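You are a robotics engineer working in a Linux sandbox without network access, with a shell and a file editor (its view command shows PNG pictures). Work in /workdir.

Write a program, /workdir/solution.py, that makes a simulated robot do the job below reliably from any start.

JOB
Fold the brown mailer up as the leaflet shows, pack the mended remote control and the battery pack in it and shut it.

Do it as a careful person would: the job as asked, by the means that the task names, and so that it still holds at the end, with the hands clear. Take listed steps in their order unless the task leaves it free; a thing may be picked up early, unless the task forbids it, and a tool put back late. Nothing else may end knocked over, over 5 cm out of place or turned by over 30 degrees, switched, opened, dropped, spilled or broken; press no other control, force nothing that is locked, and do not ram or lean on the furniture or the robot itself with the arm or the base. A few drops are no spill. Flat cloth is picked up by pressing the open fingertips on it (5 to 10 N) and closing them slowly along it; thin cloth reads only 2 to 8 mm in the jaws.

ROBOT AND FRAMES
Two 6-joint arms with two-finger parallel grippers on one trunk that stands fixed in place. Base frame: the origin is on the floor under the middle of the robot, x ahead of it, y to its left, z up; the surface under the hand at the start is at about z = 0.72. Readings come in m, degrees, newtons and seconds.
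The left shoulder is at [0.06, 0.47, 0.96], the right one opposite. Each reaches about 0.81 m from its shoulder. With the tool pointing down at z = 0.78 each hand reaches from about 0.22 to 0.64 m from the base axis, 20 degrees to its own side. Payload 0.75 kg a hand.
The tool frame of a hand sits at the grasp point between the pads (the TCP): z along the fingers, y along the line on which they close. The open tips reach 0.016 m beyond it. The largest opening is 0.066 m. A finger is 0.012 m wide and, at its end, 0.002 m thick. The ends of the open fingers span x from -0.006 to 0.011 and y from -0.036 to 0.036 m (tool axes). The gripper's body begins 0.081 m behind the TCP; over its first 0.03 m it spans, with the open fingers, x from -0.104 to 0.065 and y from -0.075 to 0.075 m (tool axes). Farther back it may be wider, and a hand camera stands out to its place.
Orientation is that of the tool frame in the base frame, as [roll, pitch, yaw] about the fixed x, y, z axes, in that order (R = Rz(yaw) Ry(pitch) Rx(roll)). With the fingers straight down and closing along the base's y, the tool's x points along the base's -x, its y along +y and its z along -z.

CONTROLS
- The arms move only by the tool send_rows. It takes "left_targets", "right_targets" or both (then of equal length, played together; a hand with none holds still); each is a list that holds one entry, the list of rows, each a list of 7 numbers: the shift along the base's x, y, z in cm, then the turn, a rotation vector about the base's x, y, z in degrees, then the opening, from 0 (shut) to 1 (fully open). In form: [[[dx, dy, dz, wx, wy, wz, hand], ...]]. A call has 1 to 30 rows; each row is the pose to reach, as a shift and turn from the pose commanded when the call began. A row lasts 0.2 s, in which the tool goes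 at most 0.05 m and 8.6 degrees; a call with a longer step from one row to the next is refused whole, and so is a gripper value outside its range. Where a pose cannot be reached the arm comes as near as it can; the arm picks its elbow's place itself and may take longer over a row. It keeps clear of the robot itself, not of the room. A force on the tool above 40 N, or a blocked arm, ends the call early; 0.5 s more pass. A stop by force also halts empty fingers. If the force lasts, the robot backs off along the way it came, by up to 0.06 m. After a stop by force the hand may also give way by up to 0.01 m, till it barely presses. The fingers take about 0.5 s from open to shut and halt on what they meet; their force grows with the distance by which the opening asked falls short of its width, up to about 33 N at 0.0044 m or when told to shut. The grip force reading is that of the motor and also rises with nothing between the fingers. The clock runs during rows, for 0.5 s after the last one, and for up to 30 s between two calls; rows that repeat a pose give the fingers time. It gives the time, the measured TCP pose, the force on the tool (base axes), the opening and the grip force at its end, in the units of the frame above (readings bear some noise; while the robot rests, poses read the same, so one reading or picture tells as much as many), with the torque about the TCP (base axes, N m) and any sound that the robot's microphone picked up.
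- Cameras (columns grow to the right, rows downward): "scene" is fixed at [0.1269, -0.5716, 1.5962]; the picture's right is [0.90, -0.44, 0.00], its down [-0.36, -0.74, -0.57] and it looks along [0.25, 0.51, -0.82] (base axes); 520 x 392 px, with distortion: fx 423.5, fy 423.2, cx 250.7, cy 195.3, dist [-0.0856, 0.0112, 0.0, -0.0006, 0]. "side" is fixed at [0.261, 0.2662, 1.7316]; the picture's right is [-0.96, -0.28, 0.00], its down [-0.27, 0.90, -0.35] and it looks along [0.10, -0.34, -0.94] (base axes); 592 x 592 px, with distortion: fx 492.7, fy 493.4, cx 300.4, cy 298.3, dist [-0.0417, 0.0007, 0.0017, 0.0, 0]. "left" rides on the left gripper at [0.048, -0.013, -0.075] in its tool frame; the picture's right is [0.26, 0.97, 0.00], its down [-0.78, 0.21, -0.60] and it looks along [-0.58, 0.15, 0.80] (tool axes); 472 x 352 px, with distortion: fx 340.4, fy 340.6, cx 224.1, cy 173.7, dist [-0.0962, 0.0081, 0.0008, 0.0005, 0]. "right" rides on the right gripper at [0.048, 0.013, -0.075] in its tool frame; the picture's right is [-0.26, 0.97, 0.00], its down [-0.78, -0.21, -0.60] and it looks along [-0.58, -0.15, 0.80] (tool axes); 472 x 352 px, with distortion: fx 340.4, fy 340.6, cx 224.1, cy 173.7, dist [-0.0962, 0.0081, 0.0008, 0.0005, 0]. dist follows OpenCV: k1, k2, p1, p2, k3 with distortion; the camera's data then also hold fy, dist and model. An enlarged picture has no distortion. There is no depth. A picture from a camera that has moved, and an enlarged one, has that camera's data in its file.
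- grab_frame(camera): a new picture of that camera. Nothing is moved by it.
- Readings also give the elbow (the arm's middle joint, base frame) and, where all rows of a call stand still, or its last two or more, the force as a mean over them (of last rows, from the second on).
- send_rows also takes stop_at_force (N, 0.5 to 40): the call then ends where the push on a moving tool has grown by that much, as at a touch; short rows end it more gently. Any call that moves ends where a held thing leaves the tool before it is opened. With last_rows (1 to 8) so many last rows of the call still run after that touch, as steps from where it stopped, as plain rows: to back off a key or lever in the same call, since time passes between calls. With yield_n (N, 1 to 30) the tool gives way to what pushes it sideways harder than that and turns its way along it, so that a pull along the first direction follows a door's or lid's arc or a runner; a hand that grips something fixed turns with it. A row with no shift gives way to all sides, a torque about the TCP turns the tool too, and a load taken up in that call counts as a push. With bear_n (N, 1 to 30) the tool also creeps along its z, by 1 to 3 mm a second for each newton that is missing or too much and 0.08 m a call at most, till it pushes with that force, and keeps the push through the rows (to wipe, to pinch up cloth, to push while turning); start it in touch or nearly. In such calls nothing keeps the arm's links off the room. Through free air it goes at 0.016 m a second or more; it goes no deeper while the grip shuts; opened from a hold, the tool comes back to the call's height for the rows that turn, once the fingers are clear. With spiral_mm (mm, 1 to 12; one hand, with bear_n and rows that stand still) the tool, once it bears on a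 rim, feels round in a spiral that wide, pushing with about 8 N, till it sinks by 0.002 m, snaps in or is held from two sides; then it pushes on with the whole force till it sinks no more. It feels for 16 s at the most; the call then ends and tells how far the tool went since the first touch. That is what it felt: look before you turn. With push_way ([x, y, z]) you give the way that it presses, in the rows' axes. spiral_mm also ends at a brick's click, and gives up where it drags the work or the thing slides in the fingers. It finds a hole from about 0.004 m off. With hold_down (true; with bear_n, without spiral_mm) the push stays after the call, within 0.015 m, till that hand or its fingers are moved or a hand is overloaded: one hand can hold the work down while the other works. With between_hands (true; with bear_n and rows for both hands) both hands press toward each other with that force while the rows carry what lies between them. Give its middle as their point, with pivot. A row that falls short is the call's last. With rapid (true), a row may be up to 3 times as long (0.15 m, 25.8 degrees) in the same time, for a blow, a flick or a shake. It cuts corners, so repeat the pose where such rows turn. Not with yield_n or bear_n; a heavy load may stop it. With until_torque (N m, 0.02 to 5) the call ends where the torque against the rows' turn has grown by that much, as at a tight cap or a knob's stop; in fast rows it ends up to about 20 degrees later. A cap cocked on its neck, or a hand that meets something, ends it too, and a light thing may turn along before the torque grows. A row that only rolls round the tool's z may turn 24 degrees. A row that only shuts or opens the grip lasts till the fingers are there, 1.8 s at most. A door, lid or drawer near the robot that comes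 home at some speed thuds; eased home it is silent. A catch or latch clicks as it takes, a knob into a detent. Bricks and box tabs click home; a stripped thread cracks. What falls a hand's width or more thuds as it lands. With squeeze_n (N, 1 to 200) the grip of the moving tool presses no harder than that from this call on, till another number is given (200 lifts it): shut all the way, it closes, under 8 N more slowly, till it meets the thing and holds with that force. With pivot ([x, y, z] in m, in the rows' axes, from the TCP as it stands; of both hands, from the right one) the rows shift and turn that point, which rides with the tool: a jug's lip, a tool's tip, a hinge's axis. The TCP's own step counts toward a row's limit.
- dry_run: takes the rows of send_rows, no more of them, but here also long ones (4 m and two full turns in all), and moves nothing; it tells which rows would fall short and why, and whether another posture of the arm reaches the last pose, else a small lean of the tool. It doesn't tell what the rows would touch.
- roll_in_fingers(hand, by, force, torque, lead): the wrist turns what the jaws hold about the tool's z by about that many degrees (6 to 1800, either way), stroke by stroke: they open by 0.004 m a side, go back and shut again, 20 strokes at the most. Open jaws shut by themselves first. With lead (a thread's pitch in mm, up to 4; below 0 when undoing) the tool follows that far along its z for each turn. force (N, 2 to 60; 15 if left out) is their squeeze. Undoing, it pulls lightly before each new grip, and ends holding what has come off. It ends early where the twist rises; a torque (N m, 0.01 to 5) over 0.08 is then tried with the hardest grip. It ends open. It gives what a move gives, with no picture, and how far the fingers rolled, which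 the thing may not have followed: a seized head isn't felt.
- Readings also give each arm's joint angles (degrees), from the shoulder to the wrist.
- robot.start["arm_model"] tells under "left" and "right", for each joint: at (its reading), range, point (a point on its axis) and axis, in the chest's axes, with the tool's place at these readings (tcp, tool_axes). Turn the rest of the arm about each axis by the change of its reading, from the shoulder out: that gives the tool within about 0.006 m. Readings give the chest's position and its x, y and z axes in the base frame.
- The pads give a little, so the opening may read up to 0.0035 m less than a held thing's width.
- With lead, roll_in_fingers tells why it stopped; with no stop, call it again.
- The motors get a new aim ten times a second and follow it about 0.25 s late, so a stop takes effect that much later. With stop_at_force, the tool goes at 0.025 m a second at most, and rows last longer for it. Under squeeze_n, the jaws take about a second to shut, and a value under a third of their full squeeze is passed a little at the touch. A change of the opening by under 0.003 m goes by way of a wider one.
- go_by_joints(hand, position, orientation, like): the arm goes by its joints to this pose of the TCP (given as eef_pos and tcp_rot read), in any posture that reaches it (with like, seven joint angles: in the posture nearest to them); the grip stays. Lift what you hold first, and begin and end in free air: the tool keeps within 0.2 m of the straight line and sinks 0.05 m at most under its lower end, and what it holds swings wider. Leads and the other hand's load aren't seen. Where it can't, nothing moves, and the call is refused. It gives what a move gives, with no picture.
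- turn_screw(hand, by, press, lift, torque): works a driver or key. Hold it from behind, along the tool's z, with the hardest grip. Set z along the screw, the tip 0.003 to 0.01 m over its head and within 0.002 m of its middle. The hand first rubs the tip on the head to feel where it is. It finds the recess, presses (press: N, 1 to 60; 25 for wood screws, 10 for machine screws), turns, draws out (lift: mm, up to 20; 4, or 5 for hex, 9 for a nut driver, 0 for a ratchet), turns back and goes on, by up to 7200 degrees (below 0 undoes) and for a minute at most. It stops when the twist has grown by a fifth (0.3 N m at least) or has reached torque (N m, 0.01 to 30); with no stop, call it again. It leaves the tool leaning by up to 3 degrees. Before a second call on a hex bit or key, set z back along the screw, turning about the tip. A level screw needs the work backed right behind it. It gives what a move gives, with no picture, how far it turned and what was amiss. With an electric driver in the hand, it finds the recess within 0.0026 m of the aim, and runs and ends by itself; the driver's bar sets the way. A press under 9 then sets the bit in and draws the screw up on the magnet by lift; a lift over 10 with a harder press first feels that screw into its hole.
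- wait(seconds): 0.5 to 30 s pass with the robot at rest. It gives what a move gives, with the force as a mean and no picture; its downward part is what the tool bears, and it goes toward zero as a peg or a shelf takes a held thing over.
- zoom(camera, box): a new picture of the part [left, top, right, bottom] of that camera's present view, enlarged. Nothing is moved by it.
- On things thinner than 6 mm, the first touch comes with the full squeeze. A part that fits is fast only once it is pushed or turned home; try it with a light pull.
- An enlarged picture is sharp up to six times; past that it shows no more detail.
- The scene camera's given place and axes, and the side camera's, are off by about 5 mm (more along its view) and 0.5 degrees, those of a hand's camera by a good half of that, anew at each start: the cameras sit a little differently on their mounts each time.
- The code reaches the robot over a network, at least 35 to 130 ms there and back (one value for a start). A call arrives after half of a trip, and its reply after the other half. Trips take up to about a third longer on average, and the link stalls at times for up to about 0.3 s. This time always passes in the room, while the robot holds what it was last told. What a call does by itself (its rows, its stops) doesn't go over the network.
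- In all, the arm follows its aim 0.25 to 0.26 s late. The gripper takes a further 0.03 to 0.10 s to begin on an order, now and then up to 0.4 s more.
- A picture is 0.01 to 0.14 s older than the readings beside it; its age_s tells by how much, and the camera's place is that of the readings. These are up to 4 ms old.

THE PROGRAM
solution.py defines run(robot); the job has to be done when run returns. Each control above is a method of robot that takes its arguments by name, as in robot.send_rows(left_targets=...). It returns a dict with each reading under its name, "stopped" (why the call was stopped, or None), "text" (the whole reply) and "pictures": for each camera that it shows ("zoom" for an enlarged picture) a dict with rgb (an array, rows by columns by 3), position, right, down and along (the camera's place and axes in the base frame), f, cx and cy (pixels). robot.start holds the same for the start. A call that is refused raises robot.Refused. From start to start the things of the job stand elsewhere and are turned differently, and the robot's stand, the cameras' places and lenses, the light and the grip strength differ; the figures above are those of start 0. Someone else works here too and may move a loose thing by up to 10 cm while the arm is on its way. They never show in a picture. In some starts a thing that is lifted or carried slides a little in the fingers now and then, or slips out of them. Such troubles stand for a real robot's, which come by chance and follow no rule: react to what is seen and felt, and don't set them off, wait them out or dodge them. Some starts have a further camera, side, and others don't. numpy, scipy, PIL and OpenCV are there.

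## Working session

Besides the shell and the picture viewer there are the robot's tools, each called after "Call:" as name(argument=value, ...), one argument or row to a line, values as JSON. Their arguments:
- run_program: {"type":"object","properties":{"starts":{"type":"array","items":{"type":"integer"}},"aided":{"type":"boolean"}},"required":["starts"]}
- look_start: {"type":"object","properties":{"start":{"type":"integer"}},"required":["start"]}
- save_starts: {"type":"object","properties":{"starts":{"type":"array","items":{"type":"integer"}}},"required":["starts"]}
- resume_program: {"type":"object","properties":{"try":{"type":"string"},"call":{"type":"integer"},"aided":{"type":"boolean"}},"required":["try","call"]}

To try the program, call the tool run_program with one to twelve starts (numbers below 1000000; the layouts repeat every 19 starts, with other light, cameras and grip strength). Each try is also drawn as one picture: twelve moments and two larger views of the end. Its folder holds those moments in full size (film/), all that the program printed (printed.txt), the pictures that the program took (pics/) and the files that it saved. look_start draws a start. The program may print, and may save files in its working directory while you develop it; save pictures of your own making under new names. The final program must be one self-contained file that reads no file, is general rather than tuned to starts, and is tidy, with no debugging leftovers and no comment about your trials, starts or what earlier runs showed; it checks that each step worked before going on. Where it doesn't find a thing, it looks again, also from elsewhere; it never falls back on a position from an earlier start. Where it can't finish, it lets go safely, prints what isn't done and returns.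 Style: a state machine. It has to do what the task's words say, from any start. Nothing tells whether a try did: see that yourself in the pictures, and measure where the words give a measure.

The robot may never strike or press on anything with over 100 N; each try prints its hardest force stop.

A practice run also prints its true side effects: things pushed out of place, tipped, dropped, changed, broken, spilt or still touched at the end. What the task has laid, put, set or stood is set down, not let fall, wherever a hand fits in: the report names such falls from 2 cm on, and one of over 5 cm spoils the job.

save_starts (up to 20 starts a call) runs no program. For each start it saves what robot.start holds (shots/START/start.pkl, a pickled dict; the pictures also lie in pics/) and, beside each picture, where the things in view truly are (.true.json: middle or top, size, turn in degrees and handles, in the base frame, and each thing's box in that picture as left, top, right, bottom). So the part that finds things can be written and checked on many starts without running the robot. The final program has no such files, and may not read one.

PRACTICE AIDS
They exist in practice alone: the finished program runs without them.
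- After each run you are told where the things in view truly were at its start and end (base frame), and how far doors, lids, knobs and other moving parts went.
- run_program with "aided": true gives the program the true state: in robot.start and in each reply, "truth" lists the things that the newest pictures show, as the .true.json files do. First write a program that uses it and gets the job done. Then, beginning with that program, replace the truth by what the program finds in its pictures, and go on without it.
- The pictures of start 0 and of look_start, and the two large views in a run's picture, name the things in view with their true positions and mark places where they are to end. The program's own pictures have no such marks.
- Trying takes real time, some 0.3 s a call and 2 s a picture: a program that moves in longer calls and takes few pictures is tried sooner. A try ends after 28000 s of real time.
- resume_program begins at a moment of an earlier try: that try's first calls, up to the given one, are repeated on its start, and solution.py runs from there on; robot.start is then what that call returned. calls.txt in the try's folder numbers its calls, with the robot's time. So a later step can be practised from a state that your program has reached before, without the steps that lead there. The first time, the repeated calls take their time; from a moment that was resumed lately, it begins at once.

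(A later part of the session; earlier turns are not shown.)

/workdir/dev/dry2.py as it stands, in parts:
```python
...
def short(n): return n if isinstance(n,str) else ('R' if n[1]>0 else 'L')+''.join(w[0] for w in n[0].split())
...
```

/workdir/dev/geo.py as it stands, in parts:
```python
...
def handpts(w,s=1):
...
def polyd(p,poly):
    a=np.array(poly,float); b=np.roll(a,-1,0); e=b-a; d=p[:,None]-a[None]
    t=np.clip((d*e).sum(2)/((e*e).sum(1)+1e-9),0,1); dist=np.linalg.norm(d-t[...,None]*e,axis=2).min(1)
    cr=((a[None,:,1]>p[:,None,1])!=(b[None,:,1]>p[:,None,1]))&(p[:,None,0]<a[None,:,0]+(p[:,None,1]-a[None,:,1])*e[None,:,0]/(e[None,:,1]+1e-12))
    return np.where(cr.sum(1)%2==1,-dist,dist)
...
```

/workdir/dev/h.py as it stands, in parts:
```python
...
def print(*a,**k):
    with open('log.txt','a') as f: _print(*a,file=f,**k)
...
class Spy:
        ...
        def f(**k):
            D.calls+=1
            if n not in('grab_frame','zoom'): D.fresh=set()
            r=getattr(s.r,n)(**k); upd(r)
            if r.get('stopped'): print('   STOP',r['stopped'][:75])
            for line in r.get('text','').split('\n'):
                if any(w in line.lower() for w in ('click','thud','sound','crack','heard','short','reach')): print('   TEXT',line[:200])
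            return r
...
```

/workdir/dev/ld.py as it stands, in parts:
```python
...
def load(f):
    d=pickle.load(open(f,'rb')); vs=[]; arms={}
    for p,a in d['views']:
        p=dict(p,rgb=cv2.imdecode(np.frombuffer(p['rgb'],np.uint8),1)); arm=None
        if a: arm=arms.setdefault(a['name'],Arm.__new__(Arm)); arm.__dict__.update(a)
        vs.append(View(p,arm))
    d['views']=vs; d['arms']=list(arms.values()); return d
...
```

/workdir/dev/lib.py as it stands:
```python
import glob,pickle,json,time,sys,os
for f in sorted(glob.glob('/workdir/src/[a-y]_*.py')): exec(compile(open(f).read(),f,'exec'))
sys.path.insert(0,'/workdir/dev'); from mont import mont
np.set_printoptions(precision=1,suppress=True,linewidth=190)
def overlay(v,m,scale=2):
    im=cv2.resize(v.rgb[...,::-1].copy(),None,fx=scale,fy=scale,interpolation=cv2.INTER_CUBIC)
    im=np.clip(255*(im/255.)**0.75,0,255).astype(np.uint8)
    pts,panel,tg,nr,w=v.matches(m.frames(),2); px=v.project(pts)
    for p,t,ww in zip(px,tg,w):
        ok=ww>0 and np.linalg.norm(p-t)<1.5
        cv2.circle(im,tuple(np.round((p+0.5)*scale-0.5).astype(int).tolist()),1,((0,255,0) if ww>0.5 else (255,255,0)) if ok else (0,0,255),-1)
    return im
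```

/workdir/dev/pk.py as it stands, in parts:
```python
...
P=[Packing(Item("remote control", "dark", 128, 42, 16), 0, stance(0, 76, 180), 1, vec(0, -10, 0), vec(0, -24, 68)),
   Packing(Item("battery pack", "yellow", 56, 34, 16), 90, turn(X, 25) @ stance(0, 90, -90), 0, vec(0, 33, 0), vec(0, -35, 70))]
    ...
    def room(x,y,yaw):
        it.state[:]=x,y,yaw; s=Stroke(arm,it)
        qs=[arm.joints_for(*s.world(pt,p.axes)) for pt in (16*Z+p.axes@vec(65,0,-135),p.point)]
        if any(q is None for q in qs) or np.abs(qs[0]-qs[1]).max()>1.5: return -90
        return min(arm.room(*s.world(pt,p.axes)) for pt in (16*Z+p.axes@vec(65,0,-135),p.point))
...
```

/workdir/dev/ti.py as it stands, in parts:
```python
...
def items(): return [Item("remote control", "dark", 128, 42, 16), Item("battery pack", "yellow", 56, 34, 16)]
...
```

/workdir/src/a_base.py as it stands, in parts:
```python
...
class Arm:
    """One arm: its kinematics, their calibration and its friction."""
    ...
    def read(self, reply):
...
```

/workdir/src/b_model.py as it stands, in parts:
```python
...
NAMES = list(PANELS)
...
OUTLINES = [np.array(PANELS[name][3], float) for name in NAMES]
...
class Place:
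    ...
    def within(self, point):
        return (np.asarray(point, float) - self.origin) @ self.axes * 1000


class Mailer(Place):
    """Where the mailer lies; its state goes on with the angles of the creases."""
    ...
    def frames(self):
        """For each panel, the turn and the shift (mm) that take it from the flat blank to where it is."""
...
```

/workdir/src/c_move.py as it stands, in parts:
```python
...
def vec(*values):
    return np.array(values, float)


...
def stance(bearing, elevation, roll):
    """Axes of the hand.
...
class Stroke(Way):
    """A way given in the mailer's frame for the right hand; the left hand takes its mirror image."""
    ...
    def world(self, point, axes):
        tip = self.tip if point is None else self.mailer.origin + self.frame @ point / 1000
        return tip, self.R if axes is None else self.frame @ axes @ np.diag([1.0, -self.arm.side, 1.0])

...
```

```bash
cd /workdir
for k in 1 2 4 11 12 14; do echo "== $k"; sed -n '/lid_flaps/,$p' runs/085_start$k/log.txt | grep -v fold_wing | sed 's/ [RL][fb]e=-\?[0-9]*//g' | cut -c1-150 | head -24; done
```

```text
== 1
-- m33 lid_flaps (call 407)
look48 1203s [388.8  -1.1 -84.8] flap=53 Rw=81 Lw=0 | err [-0.4  0.5  0.1] q0.97 
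look49 1255s [390.8  -3.6 -85.3] flap=53 Rw=88 Lw=0 | err [-0.3  0.2 -0. ] q0.97 
look50 1301s [391.3  -3.9 -85.3] flap=53 Rw=88 Lw=86 | err [-0.2  0.4 -0.1] Rw=4 q0.95 
-- m37 shut (call 456)
look51 1338s [374.7  -0.7 -90. ]  | err [-0.1  1.1 -0.1] Rw=5 q0.92 
look52 1368s [397.5  -2.  -95.9] back=91 lid=55 Rw=88 Lw=88 | err [ 0.1  0.4 -0. ] Rw=15 Lw=15 q0.96 
look53 1430s [410.   -1.7 -99.7] lid=55 Rw=88 Lw=88 | err [ 0.   0.3 -0.1] Rw=16 Lw=15 q0.96 
look54 1486s [ 419.3   -0.9 -102.6] lid=55 Rw=88 Lw=88 | err [ 0.3 -0.4 -0.1] Rw=20 Ro=4 Lw=10 q0.96 
look55 1542s [ 431.2   -1.1 -105.7] lid=55 flap=43 Rw=88 Lw=88 | err [ 0.3  0.1 -0.2] Rw=10 Ro=4 Lw=-6 q0.98 
Not done: could not shut the lid; the steps from 'shut' on are left.
== 2
-- m26 lid_flaps (call 281)
   STOP stopped in row 19 (right hand): the held thing left the tool; the commanded
look32 891s [393.2  -0.4 -87.8] flap=56 Rw=87 Lw=0 | err [-0.9  0.6  0.1] Rw=4 q0.92 
look33 947s [397.1  -1.2 -87.3] flap=53 Rw=87 Lw=82 | err [-0.7  0.5  0.3] Lw=4 q0.91 
-- m29 shut (call 322)
look34 980s [372.5  -9.7 -79.9] front=83 lid=14 Lt=78 Li=102 | err [-0.4  0.6  0.1] Rt=4 q0.93 
look35 998s [366.7   1.  -74.6]  | err [-0.2  0.3  0.1] Rt=4 q0.93 
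look36 1015s [374.3   5.1 -73. ]  | err [-0.4  0.8  0.1] Rt=4 q0.91 
look37 1033s [374.7   4.9 -72.7]  | err [-0.2  0.5  0. ] Rt=4 q0.91 
look38 1052s [371.6   3.  -72.2]  | err [-0.6  0.5 -0.2] Rt=4 q0.92 
look39 1070s [370.5   0.8 -73.3]  | err [-0.6  1.   0.1] Rt=4 q0.92 
look40 1087s [375.7   5.  -75.2]  | err [-0.4  0.7 -0. ] Rt=4 q0.92 
look41 1105s [376.3   3.6 -75.3]  | err [-0.6  0.5  0.1] Rt=4 q0.93 
look42 1123s [375.3   7.1 -76.6]  | err [-0.4  0.7  0.1] Rt=4 q0.91 
look43 1141s [372.5   5.2 -75.1]  | err [-0.8  0.6 -0. ] Rt=4 Li=-4 q0.92 
look44 1159s [373.    4.  -74.8]  | err [-0.5  0.6  0.1] Rt=4 Li=-4 q0.90 
look45 1177s [371.5   3.5 -76.4]  | err [-0.7  0.6  0. ] Rt=4 Li=-4 q0.91 
look46 1193s [373.5  -0.6 -73.5]  | err [-0.6  0.5 -0.1] Rt=4 Li=-4 q0.89 
look47 1210s [377.6   4.5 -74.7]  | err [-0.6  0.7  0. ] Rt=4 Li=-4 q0.89 
look48 1228s [371.6   5.8 -74. ]  | err [-0.6  0.8 -0. ] Rt=4 Li=-4 q0.90 
Not done: could not slide the mailer into place; the steps from 'shut' on are left.
== 4
-- m31 lid_flaps (call 352)
   STOP stopped in row 18 (right hand): the held thing left the tool; the commanded
   STOP stopped in row 1 (right hand): the held thing left the tool; the commanded 
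   TEXT heard: click, click
look38 1039s [398.6  -3.8 -84.2] flap=57 Rw=80 Lw=0 | err [-0.   0.6  0.1]  q0.99 
look39 1090s [400.3  -0.9 -84.6] flap=57 Rw=85 Lw=0 | err [-0.1  0.8  0.2]  q0.99 
look40 1137s [402.7  -3.1 -84.9] lid=3 flap=56 Rw=85 Lw=80 | err [-0.2  0.9  0.1] Lw=4 q0.95 
-- m35 shut (call 407)
look41 1167s [376.9  -0.1 -90.8]  | err [-0.3  0.6 -0.1] Lw=5 q0.97 
   STOP stopped in row 16 (left hand): the held thing left the tool; the commanded 
   STOP stopped in row 8 (left hand): the force on the tool passed its limit at 40 
shut: stopped in row 8 (left hand): the force on the tool passed its limit at 40 N (the readings are from after the stop); the commanded pose is now t
look42 1196s [310.4  10.7 -87.2] back=91 lid=14 flap=77 Lt=93 Li=86 | err [-13.3  -0.5  -0.2] front=14 back=-12 lid=12 Rw=-69 Ro=-16 Rt=-17 Lw=-91 Lt=
   TEXT right hand out of reach, approached as far as the arm can: row 9 (row 9: the arm would meet the robot's body; short by 0.006 m and 3.0 degrees
shut: it found no way there; nothing moved
look43 1248s [248.  -38.9 -94.6] lid=11 flap=80 Rw=78 Lw=77 | err [-1.1  0.5 -0.2] Lt=-43 q0.94 
   TEXT left hand out of reach, approached as far as the arm can: row 8 (row 8: the arm would meet the robot's body; short by 0.017 m and 0.0 degrees)
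   STOP stopped (left hand): the arm was blocked (hand on the robot's body); the co
   STOP stopped (left hand): the arm was blocked (hand on the robot's body); the co
   STOP stopped (left hand): the arm was blocked (hand on the robot's body); the co
shut: stopped (left hand): the arm was blocked (hand on the robot's body); the commanded pose is now the measured one
   TEXT left hand out of reach, approached as far as the arm can: row 1 (row 1: the arm would meet the robot's body; short by 0.071 m and 1.0 degrees)
look44 1290s [248.  -38.9 -94.6]  | err [-0.6  0.6 -0.2] Lt=-14 q0.96 
   TEXT left hand out of reach, approached as far as the arm can: row 8 (row 8: the arm would meet the robot's body; short by 0.017 m and 0.0 degrees)
== 11
-- m29 lid_flaps (call 300)
   TEXT heard: click, click
look35 926s [384.8   6.9 -94.2] front=88 flap=53 Rw=90 Lw=1 | err [0.1 0.3 0. ] q0.98 
look36 981s [387.4   5.9 -93.9] flap=53 Rw=90 Lw=81 | err [0.3 0.3 0. ] q0.98 
-- m32 shut (call 340)
look37 1030s [333.4  42.  -95. ] back=91 lid=29 Rw=90 Lw=83 Lt=94 Li=86 | err [-0.2 -0.3  0. ] Rw=-9 Lw=-5 Lt=-13 Li=13 q0.94 
   STOP stopped in row 8 (left hand): the force on the tool passed its limit at 40 
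shut: stopped in row 8 (left hand): the force on the tool passed its limit at 40 N (the readings are from after the stop); the commanded pose is now t
look38 1086s [306.8  64.2 -88.3] lid=34 flap=76 Lw=86 | err [-0.7  0.4  0.1] Lt=-13 Li=12 q0.95 
   TEXT left hand out of reach, approached as far as the arm can: row 10 (row 10: the arm would meet the robot's body; short by 0.005 m and 2.0 degree
shut: it found no way there; nothing moved
look39 1139s [305.2  82.6 -88.7] lid=37 | err [-0.3  0.8  0.3] Lw=42 Lt=-13 Li=12 q0.93 
   TEXT left hand out of reach, approached as far as the arm can: row 10 (row 10: the arm would meet the robot's body; short by 0.006 m and 3.0 degree
shut: it found no way there; nothing moved
look40 1191s [308.1  99.3 -89.1]  | err [-0.4  0.9  0. ] Lw=-9 Lt=-13 Li=12 q0.93 
Not done: could not shut the lid; the steps from 'shut' on are left.
== 12
-- m25 lid_flaps (call 278)
look31 841s [385.5   4.3 -85.4] lid=5 flap=55 Rw=82 Lw=0 | err [-0.5  0.2 -0.1] q0.98 
look32 894s [384.7   1.9 -84.9] flap=54 Rw=82 Lw=84 | err [-0.2  0.2  0. ] q0.95 
-- m28 shut (call 314)
look33 927s [376.9   0.8 -90.4]  | err [-0.7  0.9  0. ] q0.95 
   STOP stopped in row 16 (right hand): the held thing left the tool; the commanded
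   STOP stopped in row 7 (right hand): the force on the tool passed its limit at 41
shut: stopped in row 7 (right hand): the force on the tool passed its limit at 41 N (the readings are from after the stop); the commanded pose is now 
look34 956s [314.5   0.8 -96.5] back=91 lid=15 flap=78 Rt=93 Ri=86 Lt=93 | err [-28.6   3.9  -0.6] front=-7 back=-16 lid=10 flap=6 Rw=-85 Rt=-12 Ri=12
   TEXT left hand out of reach, approached as far as the arm can: row 11 (row 11: the arm would meet the robot's body; short by 0.008 m and 3.0 degree
shut: it found no way there; nothing moved
look35 1008s [243.6  59.4 -86.8] Lw=72 Li=85 | err [-38.   -0.5   0.1] front=20 back=-43 lid=43 flap=-46 Rw=-4 Ro=-26 Rt=-12 Lw=4 Lo=-11 Lt=-30 Li=7 q
shut: the left arm cannot reach there
look36 1054s [243.6  59.4 -86.8]  | err [-41.4  -1.    0.1] front=21 back=-48 lid=47 flap=-37 Rw=16 Ro=-17 Rt=-56 Lw=18 Lo=-12 Lt=-44 Li=28 q0.72 
shut: the left arm cannot reach there
look37 1102s [243.6  59.4 -86.8]  | err [-41.3  -6.2   0.2] front=-4 back=-48 lid=48 flap=-29 Rw=34 Ro=-24 Rt=-66 Lw=-59 Lo=-12 Lt=-47 Li=30 q0.69 
Not done: could not shut the lid; the steps from 'shut' on are left.
== 14
-- m30 lid_flaps (call 354)
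   STOP stopped in row 11 (right hand): the held thing left the tool; the commanded
   TEXT heard: click, click
look39 1014s [394.3  -2.2 -88.4] flap=51 Rw=80 Lw=1 | err [-0.4  0.5  0.1] q0.96 
look40 1063s [396.5  -1.7 -87.9] flap=51 Rw=84 Lw=1 | err [-0.8  0.4 -0.1] q0.97 
look41 1116s [399.9  -1.7 -88.7] flap=50 Rw=84 Lw=80 | err [-0.2 -0.3  0.3] Rw=5 Lw=6 q0.96 
-- m34 shut (call 403)
look42 1150s [366.9  -7.2 -78. ] front=84 | err [-0.2  0.2  0.1] Lw=4 q0.97 
look43 1166s [373.   -0.9 -89.3] front=87 | err [0.1 0.5 0. ] Lw=4 q0.96 
   STOP stopped in row 8 (left hand): the force on the tool passed its limit at 40 
shut: stopped in row 8 (left hand): the force on the tool passed its limit at 40 N (the readings are from after the stop); the commanded pose is now t
look44 1192s [308.5   3.3 -87.2] back=91 lid=16 flap=75 Rt=93 Lt=93 Li=86 | err [-5.7 -0.3  0.1] front=7 back=-5 lid=5 Rw=-5 Ro=-10 Rt=-5 Lt=-12 Li=12
   TEXT right hand out of reach, approached as far as the arm can: row 1 (row 1: the arm would meet the robot's body; short by 0.016 m and 1.0 degrees
   STOP stopped (right hand): the arm was blocked (hand on the robot's body); the c
shut: it found no way there; nothing moved
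   TEXT right hand out of reach, approached as far as the arm can: row 1 (row 1: the arm would meet the robot's body; short by 0.026 m and 4.0 degrees
look45 1248s [250.   -4.  -94.5] Ri=86 Lw=78 | err [-0.3  0.1 -0. ] Rw=-31 Rt=-12 Ri=12 Lw=-29 Lt=-14 q0.96 
   TEXT left hand out of reach, approached as far as the arm can: row 6 (row 6: the arm would meet the robot's body; short by 0.004 m and 0.0 degrees)
shut: it found no way there; nothing moved
look46 1287s [253.3  -5.7 -95.3]  | err [-0.7  0.3  0.1] Rw=-31 Rt=-12 Ri=12 Lt=-14 q0.96 
   TEXT left hand out of reach, approached as far as the arm can: row 7 (row 7: the arm would meet the robot's body; short by 0.024 m and 1.0 degrees)
shut: it found no way there; nothing moved
look47 1327s [255.8  -6.3 -96.4]  | err [-0.2  0.  -0. ] Rt=-12 Ri=12 Lo=4 Lt=-14 q0.99 
   TEXT left hand out of reach, approached as far as the arm can: row 6 (row 6: the arm would meet the robot's body; short by 0.004 m and 0.0 degrees)
```

```bash
cd /workdir && ls runs/085_start1/film | head -30; grep -h fold_wing runs/085_start*/log.txt | grep 'Rw=1[0-9][0-9]\|Lw=1[0-9][0-9]' | sed 's/ [RL][fb]e=-\?[0-9]*//g' | cut -c18-140; sed -n '/def shut_lid/,/def let_go/p' old/src_v2/e_hands.py; for k in 0 1 2 4; do sed -n '/ shut /,$p' runs/078_start$k/log.txt | sed 's/ [RL][fb]e=-\?[0-9]*//g' | cut -c1-150 | head -8; done;  sed -n '/ shut /,$p' runs/080_start7/log.txt | sed 's/ [RL][fb]e=-\?[0-9]*//g' | cut -c1-150 | head -12
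```

```text
00_0s.png
01_44s.png
02_79s.png
03_131s.png
04_220s.png
05_309s.png
06_454s.png
07_656s.png
08_947s.png
09_1110s.png
10_1301s.png
11_1542s.png
06 r miss [ 0.1  2.1 -0.8] F [ 0.5 -1.4 -1.2] op 0.0 box [3.3 1.3 0.5] lid=2 flap=53 Rw=138
06 r miss [1.3 4.5 3.6] F [ 0.2 -0.2 -1.6] op 0.2 box [ 2.6 -3.5 -0.7] lid=2 Rw=147
06 l miss [0.9 7.8 4.4] F [ 3.7 -3.6  3.1] op 0.1 box [ 0.9 -0.6  0.1] lid=-1 Lw=145
06 r miss [-1.4  3.7  1.5] F [ 3.5 -3.5 -0.1] op 0.0 box [-1.7  1.7 -0.8] lid=1 flap=53 Rw=150
06 l miss [-0.   1.2 -3.1] F [ 1.1 -0.6 -3. ] op 0.2 box [ 2.5 -1.2  0.3] lid=-1 Lw=137
06 r miss [0.  3.8 0. ] F [ 2.1 -1.4 -1.7] op 0.0 box [ 0.6  3.6 -0.2] lid=-1 Rw=140
06 l miss [ 1.5  6.3 -1.2] F [ 3.8 -3.4  0.8] op 0.1 box [ 0.  -2.2  0.6] lid=-4 Lw=141
06 r miss [1.  2.6 0.8] F [ 0.7 -2.1 -1.2] op 0.0 box [ 3.3  0.4 -0.2] lid=2 Rw=142
06 l miss [0.8 8.6 3.6] F [ 4.6 -3.4  2.8] op 0.0 box [ 1.7 -2.9  0.7] lid=-3 Lw=142
06 r miss [1.4 3.2 1.4] F [ 1.6 -2.5 -1.1] op 0.0 box [ 5.5  3.6 -0.2] lid=2 flap=52 Rw=134
06 r miss [-0.8  2.5  2. ] F [ 0.9 -2.1 -1.2] op 0.0 box [ 2.6 -0.2  0.4] lid=1 Rw=140
06 l miss [3.1 6.2 3.7] F [ 3.6 -4.3  0.5] op 0.1 box [ 4.5 -0.2 -0.6] lid=-1 Lw=135
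06 r miss [ 1.6  4.1 -3.3] F [ 1.6 -2.4 -0.9] op 0.2 box [ 2.4  1.5 -1.2] lid=1 Rw=145
06 l miss [ 2.   4.3 -1.7] F [ 3.  -3.6 -0.5] op 0.0 box [ 4.8 -1.1  0.5] lid=-0 Lw=138
06 r miss [ 2.8  1.2 -2.8] F [ 1.2 -1.3 -0.7] op 0.0 box [ 4.4  1.3 -0. ] lid=2 Rw=135
06 r miss [-1.3  3.3  3.1] F [-1.   1.6 -3.4] op 0.0 box [ 1.8  1.8 -0.5] lid=0 Rw=143
06 l miss [1.4 7.6 3.8] F [ 3.4 -3.8  2.6] op 0.0 box [ 2.6 -2.5 -0.5] lid=-4 Lw=135
    def shut_lid(self):
        """Bring the lid down with one finger while the other curls the flap in behind the front wall."""
        left, right = self.arms
        back, start = self.mailer["back"], min(self.mailer["lid"], 20) - 8
        point, axes, grip = lid_span(back, start, 50)
        self.hold(left, vec(95, 0, 62), stance(0, 50, 0), 15, 1, [self.way(right).fly(point + vec(130, 12, 10), axes, grip)])
        self.go(self.way(right).move(point), within=0.0015)

        def push(lid, share=1.0):
            return share * (3 * wall_normal(1, back + lid) - 1.5 * Z)

        stroke = self.way(right)
        for lid in np.linspace(start + 8, 70, 22):
            flap = np.interp(lid, [0, 15, 45, 56], [56, 62, 104, 113])
            stroke.move(*lid_span(back, lid, flap), push(lid), degrees=8)
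        self.play(stroke)
        stroke = self.way(right).move(*lid_span(back, 72, 0, 212), push(72))
        for lid in np.linspace(75, 90, 4):
            stroke.move(*lid_span(back, lid, 0, 205), push(lid, 1 + (lid - 72) / 12))
        self.play(stroke.stay(2).move(push=-12 * Z).stay(2))
        self.body.wait(8)
        self.play(self.way(right).ease().shift(10, -8, 25).shift(80, 0, 60))
        self.play(self.lifting(left))
        for crease in ("back", "lid", "flap", ("wing", 1), ("wing", -1)):
            self.mailer[crease] = 90

    def let_go(self):
-- m27 shut (call 299)
     shut_lid:1287 l miss [ 3.9 -2.2 -5.2] F [-2.   0.7 10.9] op 65.5 box [-0.1  0.1 -0.1] 
     shut_lid:1297 r miss [ -1.2 -14.7  -8.2] F [ 3.6 -3.7  6.7] op 38.9 box [0.8 0.2 0.5] lid=78 flap=80
     shut_lid:1301 r miss [ 0.  -4.1  3.9] F [ 7.3 -6.1 18.7] op 66.2 box [1.1 0.1 0.6] lid=87
     shut_lid:1303 r miss [ 0.1  0.5 -2.6] F [-2.3  1.7 -2.3] op 65.9 box [1.1 0.6 0.5] lid=54
     shut_lid:1304 l miss [-0.2  0.5  0.8] F [-0.   0.7 -2.3] op 65.6 box [1.2 0.1 0.7] lid=54
look28 684s [383.1  10.7 -87.3] front=91 back=91 lid=54 flap=53 Rw=88 Lw=90 | err [-0.8  0.1  0.1] lid=34 flap=37 
     shut_lid:1287 l miss [ 3.7 -1.3 -4.9] F [-0.7  1.7 13.8] op 66.0 box [-0.  0. -0.] 
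-- m30 shut (call 375)
     shut_lid:1287 l miss [ 13.8  -6.5 -17.6] F [ 0.7 -0.5  0.5] op 65.7 box [ 0.5 -1.  -0.2] 
shut: the right arm cannot reach there
shut: the right arm cannot reach there
shut: the right arm cannot reach there
shut: the right arm cannot reach there
shut: the right arm cannot reach there
shut: the right arm cannot reach there
-- m29 shut (call 336)
     shut_lid:1287 l miss [ 8.1 -2.4 -9.4] F [-1.   2.7  8.8] op 65.8 box [-0.1 -0.1 -0. ] 
   STOP stopped in row 21 (right hand): the held thing left the tool; the commanded
   STOP stopped in row 2 (right hand): the force on the tool passed its limit at 47
shut: stopped in row 2 (right hand): the force on the tool passed its limit at 47 N (the readings are from after the stop); the commanded pose is now 
look31 746s [375.6 -17.2 -83.8] lid=26 flap=79 Rt=95 Ri=85 | err [-16.3  -1.4  -0.1] lid=-28 flap=-33 Rt=-14 Ri=13 
     shut_lid:1287 l miss [ 7.2 -3.3 -8.7] F [ 0.1 -0.2  9.5] op 65.8 box [-0.   0.1 -0.1] 
   STOP stopped in row 18 (right hand): the held thing left the tool; the commanded
-- m33 shut (call 404)
     shut_lid:1481 l miss [-2.  -8.8 -7.3] F [-2.7  2.9  0.2] op 38.9 box [ 4.9 -0.5  0.1] lid=42 flap=111 Lw=88
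     shut_lid:1485 l miss [-0.9 -3.6 -2.7] F [-0.7  1.   3.9] op 39.7 box [6.7 0.  0.1] lid=71 flap=102 Lw=88
     shut_lid:1489 l miss [ 1.3 -4.  -1.9] F [ 2.6 -1.7 11.1] op 66.2 box [2.2 2.1 0.4] lid=91 flap=88
     shut_lid:1491 l miss [ 0.5  0.2 -1.6] F [-1.5  2.9 -2.7] op 65.5 box [2.3 2.1 0.5] lid=91 flap=88
look40 1009s [397.3   9.7 -92.2] back=91 lid=91 Rw=90 Lw=89 | err [-0.1  0.8 -0.1] lid=6 q0.94 
The mailer is folded, packed and shut.
```

```bash
cd /workdir && awk '$1>=456 && $1<=486' runs/085_start1/calls.txt | cut -c1-60 | tr '\n' ';'; ls runs/085_start1/pics | tail -12; ls runs/085_start1 | grep -v 'pkl$'; tail -5 runs/085_start1/printed.txt | cut -c1-200
```

```text
456 1300.8 s grab_frame;457 1326.9 s send_rows;458 1327.6 s send_rows;459 1328.4 s send_rows;460 1329.1 s send_rows;461 1330.7 s send_rows;462 1332.1 s send_rows;463 1332.8 s send_rows;464 1335.4 s send_rows;465 1337.6 s send_rows;466 1337.7 s grab_frame;467 1337.8 s grab_frame;468 1343.8 s send_rows;469 1348.2 s send_rows;470 1351.5 s send_rows;471 1354.3 s send_rows;472 1362.8 s wait;473 1364.8 s send_rows;474 1368.4 s send_rows;475 1368.5 s grab_frame;476 1368.6 s grab_frame;477 1402.9 s send_rows;478 1403.7 s send_rows;479 1404.5 s send_rows;480 1405.2 s send_rows;481 1409.0 s send_rows;482 1412.3 s send_rows;483 1415.1 s send_rows;484 1423.7 s wait;485 1425.7 s send_rows;486 1429.5 s send_rows;540_left.json
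540_left.png
541_right.json
541_right.png
552_left.json
552_left.png
553_right.json
553_right.png
564_left.json
564_left.png
565_right.json
565_right.png
calls.txt
film
film.png
log.txt
pics
printed.txt
solution.py
Not done: could not shut the lid; the steps from 'shut' on are left.
```

```bash
cd /workdir
sed -n '/def boxpts/,$p' dev/geo.py | head -50; cat dev/tm.py; cat dev/ld.py
```

```text
def boxpts(x,y,h,st=9):
    xs,ys,hs=[np.linspace(a,b,max(2,int(abs(b-a)/st)+2)) for a,b in (x,y,h)]
    G=np.stack(np.meshgrid(xs,ys,hs,indexing='ij'),-1); m=np.ones(G.shape[:3],bool); m[1:-1,1:-1,1:-1]=False
    return G[m]
_HP={}
def handpts(w,s=1):
    # tool frame, origin tip midpoint, mm ; returns pts, labels
    k=(round(w),s)
    if k in _HP: return _HP[k]
    P=[];L=[]
    for f in (1,-1):
        for h in [0,3,6,10,14,18,23,28,34,40,46,52,59,66,74,82,90]:
            hw=5+0.354*min(h,66); a=w/2+0.096*min(h,66); b=w/2+2+0.466*min(h,80)
            for x in np.linspace(-hw,hw,int(hw/4)+2):
                for y in (a,b): P.append([x,f*y,-h]); L.append('tip' if h<=10 else 'fing')
            for y in np.linspace(a,b,int((b-a)/6)+2)[1:-1]:
                for x in (-hw,hw): P.append([x,f*y,-h]); L.append('tip' if h<=10 else 'fing')
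    for nm,x,y,h in (('rail',(-27,23),(-72,72),(97,122)),('body',(-32,28),(-32,32),(122,235)),('cam',(25,63),(13*s-20,13*s+20),(88,112)),('d405',(-106,-27),(-23,23),(95,140))):
        B=boxpts(x,y,h); B[:,2]*=-1; P+=B.tolist(); L+=[nm]*len(B)
    _HP[k]=np.array(P),np.array(L); return _HP[k]
def polyd(p,poly):
    a=np.array(poly,float); b=np.roll(a,-1,0); e=b-a; d=p[:,None]-a[None]
    t=np.clip((d*e).sum(2)/((e*e).sum(1)+1e-9),0,1); dist=np.linalg.norm(d-t[...,None]*e,axis=2).min(1)
    cr=((a[None,:,1]>p[:,None,1])!=(b[None,:,1]>p[:,None,1]))&(p[:,None,0]<a[None,:,0]+(p[:,None,1]-a[None,:,1])*e[None,:,0]/(e[None,:,1]+1e-12))
    return np.where(cr.sum(1)%2==1,-dist,dist)
def W(pose,p): return np.array([pose[0],pose[1],TABLE])+(np.asarray(p)@turn(Z,pose[2]).T)/1000
POSE=(0.345,0,-90)
def cloud(s,tip,R,w,pose=None):
    pose=pose or POSE; P,L=handpts(w,s); P=P@R.T+tip
    B=turn(Z,pose[2]); arm=ARM[s]; q=arm.joints_for(W(pose,tip),B@R); room=arm.room(W(pose,tip),B@R)
    if q is not None:
        pts=arm.chain(q)[2]; e,wr=[(B.T@(v-W(pose,[0,0,0])))*1000 for v in (pts[2],pts[3])]
        ax=unit(wr-e); n1=unit(np.cross(ax,Z)); n2=np.cross(ax,n1)
        F=np.array([e+(wr-e)*t+28*(np.cos(a)*n1+np.sin(a)*n2) for t in np.linspace(0.3,1,12) for a in np.arange(6)*1.047])
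        P=np.vstack([P,F]); L=np.r_[L,['fore']*len(F)]
    return P,L,room,q
def clear(s,tip,R,w,ang,pose=None,lim=12,skip=('tip',),other=None):
    pose=pose or POSE; P,L,room,q=cloud(s,np.array(tip,float),R,w,pose); out={}
    keep=~np.isin(L,skip); P=P[keep]; L=L[keep]
    def put(n,d):
        i=d.argmin()
        if d[i]<lim: out[n]=(round(float(d[i])),str(L[i]))
    put('table',np.where(L=='fing',P[:,2]+8,P[:,2]))
    Wp=W(pose,P); put('slab',np.maximum(Wp[:,0]-0.18,Wp[:,2]-0.84)*1000)
    for n,(Rp,t) in panel_frames(ang).items():
        if abs(Rp[2,2]-1)<1e-6: continue
        p=(P-t)@Rp; m=np.abs(p[:,2]-1.5)<lim+2
        if m.any():
            d=np.full(len(P),99.); sd=polyd(p[m,:2],PANELS[n][3]); dz=p[m,2]-1.5
            d[m]=np.hypot(np.maximum(sd,0),dz)-1.5
# offline test of measure: tm.py glob [mode]   mode 0 normal, 1 = picture of the previous look (step failed)
exec(open('/workdir/dev/ld.py').read()); cv2.setNumThreads(1)
def one(a):
    f,prev,mode=a; d=load(f); p=load(prev) if prev else d
    if len(d['creases'])>8: return None
    m=mk(d['before']); t=d
    if mode:
        if not d['creases']: return None
        t=p
    tr=np.where(t['known'],t['truth'],np.nan); t0=time.time(); ok=measure(m,t['views'],d['creases'],tstate(p)); e=m.state-tr
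    e=np.nan_to_num(e); k=t['known'].copy()
    for s in (1,-1):
        if tstate(t)[figure(('outer',s))]>80: k[figure(('front ear',s))]=k[figure(('back ear',s))]=False
    return f[5:-4],ok,m.q,e,k,time.time()-t0,show(tstate(t),np.array([0,0,0]+[n in d['creases'] for n in NAMES[1:]],bool),0)
if __name__=='__main__':
    from multiprocessing import Pool
    jobs=[]
    for r in sorted(glob.glob('runs/'+sys.argv[1])):
        fs=sorted(glob.glob(r+'/look*.pkl')); jobs+=[(f,fs[i-1] if i else None,int(sys.argv[2])) for i,f in enumerate(fs)]
    R=[r for r in Pool(2).map(one,jobs,1) if r]; E=np.array([np.where(r[4],r[3],np.nan) for r in R])
    for n,ok,q,e,k,t,tr in R:
        if not ok or np.abs(e[:2]).max()>2 or abs(e[2])>1 or np.abs(e[3:]*k[3:]).max()>float(sys.argv[3] if sys.argv[3:] else 3.5): print(n,ok,'%d %.2f'%q,e[:3],show(e,k,2.5),'| truth',tr)
    print('rms',dict(zip(['x','y','yaw']+[short(n) for n in NAMES[1:]],np.sqrt(np.nanmean(E**2,0)).round(1).tolist())))
    print('n',len(R),'time',np.mean([r[5] for r in R]),max(r[5] for r in R),'agree pct',np.percentile([r[2][1] for r in R],[0,5,25,50])*100)
exec(open('/workdir/dev/lib.py').read())
def short(n): return n if isinstance(n,str) else ('R' if n[1]>0 else 'L')+''.join(w[0] for w in n[0].split())
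def load(f):
    d=pickle.load(open(f,'rb')); vs=[]; arms={}
    for p,a in d['views']:
        p=dict(p,rgb=cv2.imdecode(np.frombuffer(p['rgb'],np.uint8),1)); arm=None
        if a: arm=arms.setdefault(a['name'],Arm.__new__(Arm)); arm.__dict__.update(a)
        vs.append(View(p,arm))
    d['views']=vs; d['arms']=list(arms.values()); return d
def mk(st): m=Mailer(0,0,0); m.state[:]=st; return m
def tstate(d): return np.where(d['known'],d['truth'],d['before'])
def show(st,known=None,lim=3): return ' '.join('%s=%.0f'%(short(n),st[figure(n)]) for n in NAMES[1:] if (known is None or known[figure(n)]) and abs(st[figure(n)])>=lim)
def grid_im(ims,cols,out):
    while len(ims)%cols: ims.append(ims[0]*0)
    cv2.imwrite(out,np.vstack([np.hstack(ims[i:i+cols]) for i in range(0,len(ims),cols)]))
```

```bash
cd /workdir && cat > dev/bs.py <<'E'
__name__='x'; exec(open('/workdir/dev/dry2.py').read())
st=pickle.load(open('/workdir/shots/0/start.pkl','rb')); arm=Arm('left',st)
def clr(P,L,m,ex=(),tip=False):
    out={}
    for name,Rp,tp,poly in zip(NAMES,*m.frames(),OUTLINES):
        if any(z in str(name) for z in ex): continue
        p=(P-tp)@Rp; mm=(np.abs(p[:,2]-1.5)<25)&((L!='tip')|tip)
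        if mm.any(): sd=polyd(p[mm,:2],poly); dd=np.hypot(np.maximum(sd,0),p[mm,2]-1.5)-1.5; out[short(name)]=(round(dd.min(),1),str(L[mm][dd.argmin()]))
    return min((v[0],k,v[1]) for k,v in out.items()) if out else (99,'','')
def tray(x,y,yaw,back=84,lid=0,flap=55):
    m=Mailer(x,y,yaw); m['front']=88; m['back']=back; m['lid']=lid; m['flap']=flap
    for s in (1,-1): m['front ear',s]=m['back ear',s]=90; m['outer',s],m['top',s],m['inner',s]=90,81,98; m['wing',s]=92
    return m
if sys.argv[1:]==['s']:
  res=[]
  for X0 in (350,365):
   for x in (20,35):
    for z in (25,42):
     for b in range(24,50,4):
      for el in range(6,46,6):
       for roll in range(-180,180,30):
        ax=stance(b,el,roll); pt=vec(x,62+5,z)
        rooms=[arm.room(*Stroke(arm,Mailer(X0+dx,dy,-90+da)).world(pt,ax)) for dx,dy,da in ((12,0,4),(12,0,-4),(8,-8,-4),(-12,0,4))]
        if min(rooms)<4: continue
        m=tray(X0,0,-90,88,-2); tip,R=Stroke(arm,m).world(pt,ax); P,L=handpts(0,-1); P=tip*1000+P@R.T
        tb=(P[:,2]-720).min()
        if tb<10: continue
        loc=m.within(P/1000); t=loc[L=='tip']; f=loc[(L=='fing')&(np.abs(loc[:,0])<101)]
        margin=f[:,1].min()-t[:,1].min()
        c=clr(P[L!='fing'],L[L!='fing'],m)
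        if c[0]>8: res.append((round(margin,1),X0,x,z,b,el,roll,round(min(rooms)),round(tb),c,round(67-t[:,1].min(),1)))
  for X0 in (350,365):
   for x in (20,35):
    print(X0,x); [print('  ',r) for r in sorted([r for r in res if r[1]==X0 and r[2]==x],key=lambda r:-min(r[0],1.5)*10-min(r[7],15)-min(r[9][0],15))[:6]]
E
time python3 dev/bs.py s
```

```text
350 20
350 35
   (np.float64(-1.6), 350, 35, 42, 24, 24, -90, 5, 16, (np.float64(10.1), 'lid', 'rail'), np.float64(5.2))
   (np.float64(-1.6), 350, 35, 42, 24, 24, 90, 4, 16, (np.float64(10.0), 'lid', 'rail'), np.float64(5.2))
   (np.float64(-3.7), 350, 35, 42, 28, 30, 30, 5, 36, (np.float64(13.4), 'lid', 'rail'), np.float64(3.8))
   (np.float64(-3.5), 350, 35, 42, 24, 24, 120, 4, 12, (np.float64(10.4), 'lid', 'cam'), np.float64(5.8))
   (np.float64(-4.3), 350, 35, 42, 32, 36, -180, 5, 12, (np.float64(10.8), 'lid', 'cam'), np.float64(4.0))
   (np.float64(-6.2), 350, 35, 42, 24, 24, 30, 5, 25, (np.float64(21.2), 'lid', 'rail'), np.float64(4.8))
365 20
365 35
   (np.float64(-7.5), 365, 35, 42, 28, 36, -180, 4, 12, (np.float64(8.5), 'lid', 'cam'), np.float64(4.4))
   (np.float64(-8.0), 365, 35, 42, 24, 30, 30, 5, 36, (np.float64(12.4), 'lid', 'rail'), np.float64(4.8))
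real	0m16.331s
user	0m16.010s
sys	0m0.204s
```

```bash
cd /workdir && for k in 1 4 14 11 2 12; do echo "== $k"; sed '/lid_flaps/,$d' runs/085_start$k/log.txt | grep -v 'fold_back:\|roll_side:\|left the tool\|^item.* \(1.00\|0.9\)\|^survey\|^-- m' | sed 's/ [RL][fb]e=-\?[0-9]*//g; s/| err \[[^]]*\]/|/; s/^look//; s/ q0.9.//; s/   TEXT heard://; s/  */ /g' | cut -c1-120 | tr '\n' ';'; echo; done
```

```text
== 1
02 34s [ 323.9 -8.3 -129.2] | ;03 46s [319.5 -1.6 -96.9] | ;04 56s [318.2 1.3 -92.1] | ;05 73s [314.9 0.2 -91.4] Rt=12 | ; STOP stopped in row 2 (left hand): the force on the tool passed its limit at 40 ;side creases: stopped in row 2 (left hand): the force on the tool passed its limit at 40 N (the readings are from after ;06 97s [316.2 -3.7 -92.1] Lt=5 | Rt=-4 Ri=5 Lt=-4 Li=6 ; STOP stopped in row 2 (right hand): the force on the tool passed its limit at 40;side creases: stopped in row 2 (right hand): the force on the tool passed its limit at 40 N (the readings are from after;07 150s [313.9 0.4 -89.7] Rt=21 | Rt=-17 Ri=17 Li=6 ;08 196s [306.4 -0.5 -86. ] Rt=29 | Rt=-17 Ri=17 Li=6 ;09 207s [310.8 -1.6 -87.9] | Rt=-17 Ri=17 Li=6 ;10 227s [307.6 -3.7 -89.2] Lt=14 | Rt=-17 Ri=17 Lt=-5 Li=7 ;11 239s [313.8 -0.5 -89.7] | Rt=-17 Ri=16 Lt=-5 Li=7 ;12 278s [314.6 -2.1 -90.6] back=38 lid=1 | Rt=-16 Ri=17 Lt=-5 Li=7 ;13 296s [373.1 1. -89.7] back=34 | Rt=-16 Ri=16 Lt=-5 Li=7 ;14 305s [383.2 1.7 -90. ] | Rt=-16 Ri=16 Lt=-6 Li=6 ;15 321s [378.1 -0.2 -90.4] front=0 | Rt=-16 Ri=16 Lt=-6 Li=6 ;16 344s [383.8 -1.3 -87.6] front=0 | Rt=-16 Ri=16 Lt=-6 Li=6 ;17 368s [382.3 -1.7 -87.6] front=15 | Rt=-16 Ri=16 Lt=-6 Li=6 ;18 412s [389.7 -1.4 -85.6] front=84 | Rt=-16 Ri=16 Lt=-6 Li=6 ;19 436s [388. -1.3 -88.6] | Rt=-16 Ri=16 Lt=-6 Li=6 ;20 480s [386. -0. -89.2] back=83 lid=11 | Rt=-16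 Ri=15 Lt=-6 Li=5 ;21 535s [385. 0.6 -89.7] back=83 lid=13 | Rt=-16 Ri=15 Lt=-5 Li=5 ;22 595s [401.4 10.5 -84.9] front=72 back=81 Rt=22 | Rt=-14 Ri=14 Lt=-4 Li=5 ;23 630s [390.1 2.7 -88.2] | Rt=-14 Ri=14 Lw=-4 Lt=-5 Li=4 ;24 676s [403.8 11.8 -84.5] front=68 back=74 | Rt=-14 Ri=13 Lt=-5 Li=4 ;25 712s [390.3 2.7 -88.1] | Rt=-15 Ri=13 Lt=-6 ;26 743s [397.2 7.5 -86.8] front=68 back=73 | Rt=-15 Ri=12 Lt=-5 ;27 770s [389. 1.9 -88.8] | Rt=-16 Ri=12 Lt=-5 ;28 821s [388.6 2.1 -88.8] front=77 back=78 | Rt=-15 Ri=12 Lt=-5 Li=4 ;29 873s [386.4 2. -87.9] front=85 back=82 | Rt=-14 Ri=13 Lw=-4 Lt=-5 Li=4 ;30 902s [385.2 2.5 -87.3] front=85 back=83 | Rt=-14 Ri=13 Lt=-5 Li=4 ;31 933s [383.5 5.7 -86.5] front=89 Ro=50 | Lt=-4 Li=5 q0.89 ; click, click;32 969s [383.8 7.6 -86.2] Ro=90 Rt=80 | Lt=-5 Li=4 ;33 1002s [385.9 0.3 -87.2] Ri=99 Lo=47 | q0.76 ; click, click;34 1044s [386.2 -0.2 -86.2] Lo=90 Lt=81 Li=99 | ;item37 local 0.00 [ 298. -336. 27.5] [ 62.5 -74.8 -0.8];41 1095s [386.4 -3.4 -85.2] flap=1 Rw=-1 Lw=0 | ;item42 local 0.70 [375.8 -0.4 -86.3] [100. 47.5 39.1];46 1142s [386.4 -3.3 -85.2] flap=1 Rw=-1 Lw=0 | ;
== 4
02 34s [282.6 6.7 -89.4] | ;03 44s [310.7 1.9 -89.5] | ;04 62s [304.5 0.7 -89.3] Rt=11 | ;05 74s [313.2 0.8 -89.7] | ;06 93s [310.2 1.8 -88.6] Rt=18 | Rt=-4 ;07 115s [305.9 3.5 -89.1] Lt=10 | Rt=-4 Li=4 ;08 126s [313. 1.7 -89.5] | Rt=-4 Li=4 ;09 145s [309.9 -0.7 -90.9] Lt=18 | Li=4 ;10 187s [308.4 -1.1 -91.8] back=36 lid=4 | Li=4 ;11 208s [379.8 1.2 -90.2] back=33 | Lt=-4 ;12 223s [381.1 3.3 -90.4] front=16 | Rt=-4 Lt=-4 ;13 267s [386.4 4.3 -89. ] front=85 | Rt=-4 ;14 329s [386. 5.2 -89.1] back=83 lid=12 | Rt=-4 Lt=-4 ;15 384s [385. 5.9 -89.5] back=83 lid=13 | Rt=-4 Lt=-4 ;16 445s [387.7 7.2 -88.9] front=81 back=77 | ;17 512s [388.3 7.5 -89.1] front=81 back=78 | Rw=-4 Lw=-4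 ;18 565s [386.8 7.9 -88.1] front=85 back=83 | Lt=-4 ;19 594s [384.9 8.8 -87.7] front=85 back=82 | Rt=-4 Lt=-4 ;20 624s [384.2 11.4 -87.6] front=89 Ro=50 | Lw=-4 q0.89 ;21 663s [384.6 11.7 -88.1] Ro=90 Rt=77 Ri=102 | Rt=4 Ri=-4 ;22 679s [380.7 8.2 -85.1] Ro=90 Rt=77 Ri=102 | Rt=4 Ri=-4 ;23 694s [379. 6.4 -83.7] Ro=90 Rt=77 Ri=102 | Rt=4 Ri=-4 ;24 726s [382.8 2.2 -84.5] Lo=50 | Ro=4 Rt=4 Ri=-4 q0.76 ;FORCED BAD ROLL;25 763s [381.3 3.1 -84.1] Lo=52 Lt=54 Li=48 | Lt=14 Li=-13 ; STOP stopped in row 5 (left hand): the force on the tool passed its limit at 41 ;side walls: stopped in row 5 (left hand): the force on the tool passed its limit at 41 N (the readings are from after th;26 818s [388.1 -4.3 -85.1] | Lt=14 Li=-13 ; click, click;27 883s [392.2 -5.1 -84.7] Lo=90 Lt=82 Li=98 | ;31 923s [394.5 -5.5 -84.2] front=84 flap=1 Rw=1 Lw=0 | ;item32 local 0.67 [382. -1.8 -84.7] [100. 44.8 38. ];36 971s [394.6 -5.5 -84.1] flap=1 Rw=1 Lw=0 | ;
== 14
02 35s [274.1 68.9 -81.4] | ;03 46s [310.9 9.4 -88.6] | ;04 56s [314.5 2.2 -89.8] | ;05 75s [311.5 1.9 -89.5] Rt=10 | ;06 94s [309.5 3.4 -88.5] Rt=16 | ;07 116s [304.6 4.1 -88.8] Lt=9 | ;08 130s [310.3 2.3 -89.4] | ;09 151s [308.6 0.3 -90.5] Lt=16 | ;10 194s [306. 1. -90.] back=37 lid=2 | Li=4 ;11 213s [373.1 1.4 -89.6] back=33 | ;12 222s [383.9 0.4 -90. ] | Rt=-4 ;13 239s [381.4 1.7 -89.2] front=15 | Rt=-4 ;14 283s [388.8 2.8 -87.2] front=84 | ;15 342s [388.1 3.6 -87.5] back=82 lid=12 | Rt=-4 Lt=-4 ;16 402s [388.4 2.9 -87.4] back=82 lid=12 | Rt=-4 Lt=-4 ;17 465s [386.8 3.1 -88. ] front=81 back=77 | Lt=-4 ;18 533s [386.5 3.3 -88.1] front=81 back=78 | Rw=-4 Rt=-4 Lt=-5 ;19 586s [384.9 3.5 -87.6] front=85 back=82 | Rt=-4 Lt=-4 ;20 616s [382.6 3.9 -86.5] front=85 back=83 | Rt=-4 Lt=-4 ;21 648s [381. 7.4 -86. ] front=88 Ro=50 | ;22 687s [380.7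 6.9 -86.4] Ro=90 Rt=79 | Lt=-4 ;23 704s [378.6 4.7 -84.9] Ro=90 Rt=79 Ri=100 | Li=4 ;24 719s [376.2 1.9 -83.1] Ro=90 Rt=79 Ri=100 | Li=4 ;25 750s [378.2 -5.5 -84.2] front=89 Lo=49 | Ro=4 q0.74 ;FORCED BAD ROLL;26 787s [376.3 -4.8 -83. ] Lo=52 Lt=54 Li=49 | Lt=14 Li=-12 ;27 825s [386.6 0.7 -89.7] | Lt=14 Li=-12 ; click, click;28 861s [388.4 -3.7 -89. ] Lo=90 Lt=82 Li=98 | ;32 902s [389. -5.7 -88.1] front=85 flap=1 Rw=1 Lw=1 | ;item33 local 0.56 [378.2 2. -89. ] [100. 43.5 29.8];37 949s [389. -5.7 -88.1] flap=1 Rw=1 Lw=1 | ;
== 11
02 34s [316.3 -1.7 -84. ] | ;03 43s [314.9 0.3 -88.8] | ;04 62s [312.3 1.7 -88.5] Rt=10 | ;05 82s [309.8 3.7 -87. ] Rt=18 | Rt=-4 ;06 94s [314.8 -0.4 -89.4] | Rt=-4 ;07 112s [311.4 -1.2 -90.7] Lt=15 | ;08 154s [311.7 -3.4 -90.4] back=37 lid=1 | ;09 174s [382.7 -3.8 -90.5] back=34 | Rt=-4 ;10 190s [380.5 -2.1 -89.2] front=15 | Rt=-4 ;11 236s [387.4 -0.1 -88.1] front=86 | Rt=-4 ;12 297s [387.7 -0.4 -88. ] back=83 lid=11 | Rt=-4 ;13 352s [387.5 -0.9 -88.4] back=83 lid=12 | Rt=-5 ;14 412s [387.2 -0.8 -88.6] front=82 back=78 | Rt=-4 ;15 481s [386.7 -1.3 -88.3] front=83 back=78 | Rt=-5 Lt=-4 ;16 533s [385. 0.1 -87.6] front=87 back=83 | Rt=-5 Lt=-4 ;17 564s [383.3 0. -86.8] front=87 back=83 | Rt=-5 Lt=-4 ;18 594s [385.4 1.7 -86.2] Ro=50 | Lt=-4 ; click, click;19 628s [386.1 2. -86.2] Ro=90 Rt=80 | Lt=-4 ;20 659s [390.6 -0.2 -87.2] Ri=99 Lo=50 | ;FORCED BAD ROLL;21 696s [390.5 -0.3 -86.9] Lo=52 Lt=54 Li=46 | Lt=9 Li=-10 ;22 750s [393.2 -0.3 -86.9] Lo=90 Lt=79 Li=100 | ;23 765s [389.4 1.7 -89.8] Lo=90 Lt=79 Li=100 | ;24 780s [384.9 4.1 -93.5] Lo=90 Lt=79 Li=100 | ;28 817s [387.3 4.2 -93.3] front=85 lid=8 flap=1 Rw=-0 Lw=1 | ;item29 local 0.61 [376.9 15.2 -93.4] [100. 47.2 28.8];33 864s [387.2 4.1 -93.3] flap=1 Rw=-0 Lw=1 | ;
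== 2
02 35s [327.6 9. -55. ] | ;03 46s [317.5 -0.2 -87.1] | ;04 62s [313. -3.1 -86.7] Rt=12 | ;05 74s [313.9 0.1 -89.8] | ; STOP stopped in row 2 (left hand): the force on the tool passed its limit at 40 ;side creases: stopped in row 2 (left hand): the force on the tool passed its limit at 40 N (the readings are from after ;06 98s [313.7 -1.6 -90.5] Lt=15 | Lt=-6 Li=9 ;07 148s [308.6 -3.5 -92.9] Lt=21 | Lt=-7 Li=9 ;08 190s [308.5 -3.8 -92.4] back=38 lid=1 | Lt=-8 Li=8 ;09 210s [382.2 4.4 -90.3] back=34 | Lt=-8 Li=8 ;10 226s [379.6 5.9 -89.2] front=15 | Lt=-8 Li=8 ;11 270s [388. 7.6 -87.7] front=86 | Lt=-8 Li=8 ;12 332s [387.6 7.6 -87.7] back=82 lid=11 | Lt=-8 Li=7 ;13 388s [387.4 7.1 -87.9] back=82 lid=12 | Lt=-8 Li=7 ;14 450s [387.8 6.6 -88. ] front=82 back=78 | Lt=-8 Li=7 ;15 518s [387.7 6.2 -88. ] front=79 back=78 | Lt=-7 Li=7 ;16 569s [386.5 6. -87.5] front=86 back=83 | Lt=-7 Li=7 ;17 600s [384.5 6.2 -87.1] front=86 back=83 | Lt=-7 Li=7 ;18 627s [387.1 8.5 -86.1] front=89 Ro=50 | Lt=-7 Li=7 q0.86 ; click, click;19 666s [387. 7.7 -87. ] Ro=90 Rt=80 Ri=99 | Lt=-7 Li=7 ;20 698s [389.9 2.6 -87.6] Lo=50 | q0.75 ; click, click;21 738s [390.8 1.7 -87.3] Lo=90 Lt=80 Li=99 | ;25 779s [391.5 -0.5 -87. ] front=86 flap=1 Rw=-1 Lw=0 | Rw=-4 ;item26 local 0.71 [382.3 3.5 -86.3] [100. 47.7 29.1];30 825s [391.7 -0.5 -86.9] flap=1 Rw=-1 Lw=0 | ;
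== 12
02 35s [ 303.6 61. -104.5] | ;03 45s [313.7 7.1 -92.1] | ;04 63s [308. 5.3 -91.6] Rt=12 | ;05 76s [314.8 1.8 -90.5] | ;06 96s [311.4 3. -90.8] Lt=13 | ;07 138s [308.9 3.4 -92. ] back=37 lid=3 | ;08 159s [380.6 0.5 -90.5] back=33 | ;09 174s [378.5 2.2 -89.4] front=16 | ;10 219s [385.4 2.6 -87.9] front=85 | ;11 283s [384.5 2.4 -88.3] back=83 lid=12 | ;12 338s [384.2 2.3 -88.4] back=83 lid=12 | ;13 400s [384.4 1.2 -88.4] front=81 back=78 | ;14 468s [384.2 1.4 -88. ] front=81 back=77 | ;15 522s [381.9 1.9 -87.1] front=85 back=83 | ;16 552s [379.7 2.5 -86.6] front=85 back=82 | ;17 584s [379.6 6.9 -85. ] front=89 Ro=50 | ; click, click;18 621s [379.3 7.1 -85.3] Ro=90 Rt=80 | ;19 652s [385. 3.8 -86.9] Ri=99 Lo=50 | Ro=4 q0.75 ; click, click;20 689s [385.4 4.4 -86.5] Lo=90 Lt=80 Li=99 | ;24 731s [385.5 0.2 -85.2] lid=8 flap=1 Rw=-0 Lw=0 | ;item25 local 0.68 [376.8 3.5 -85.5] [100. 45.9 35.5];29 778s [385.7 0.2 -85.2] flap=1 Rw=-0 Lw=0 | ;
```

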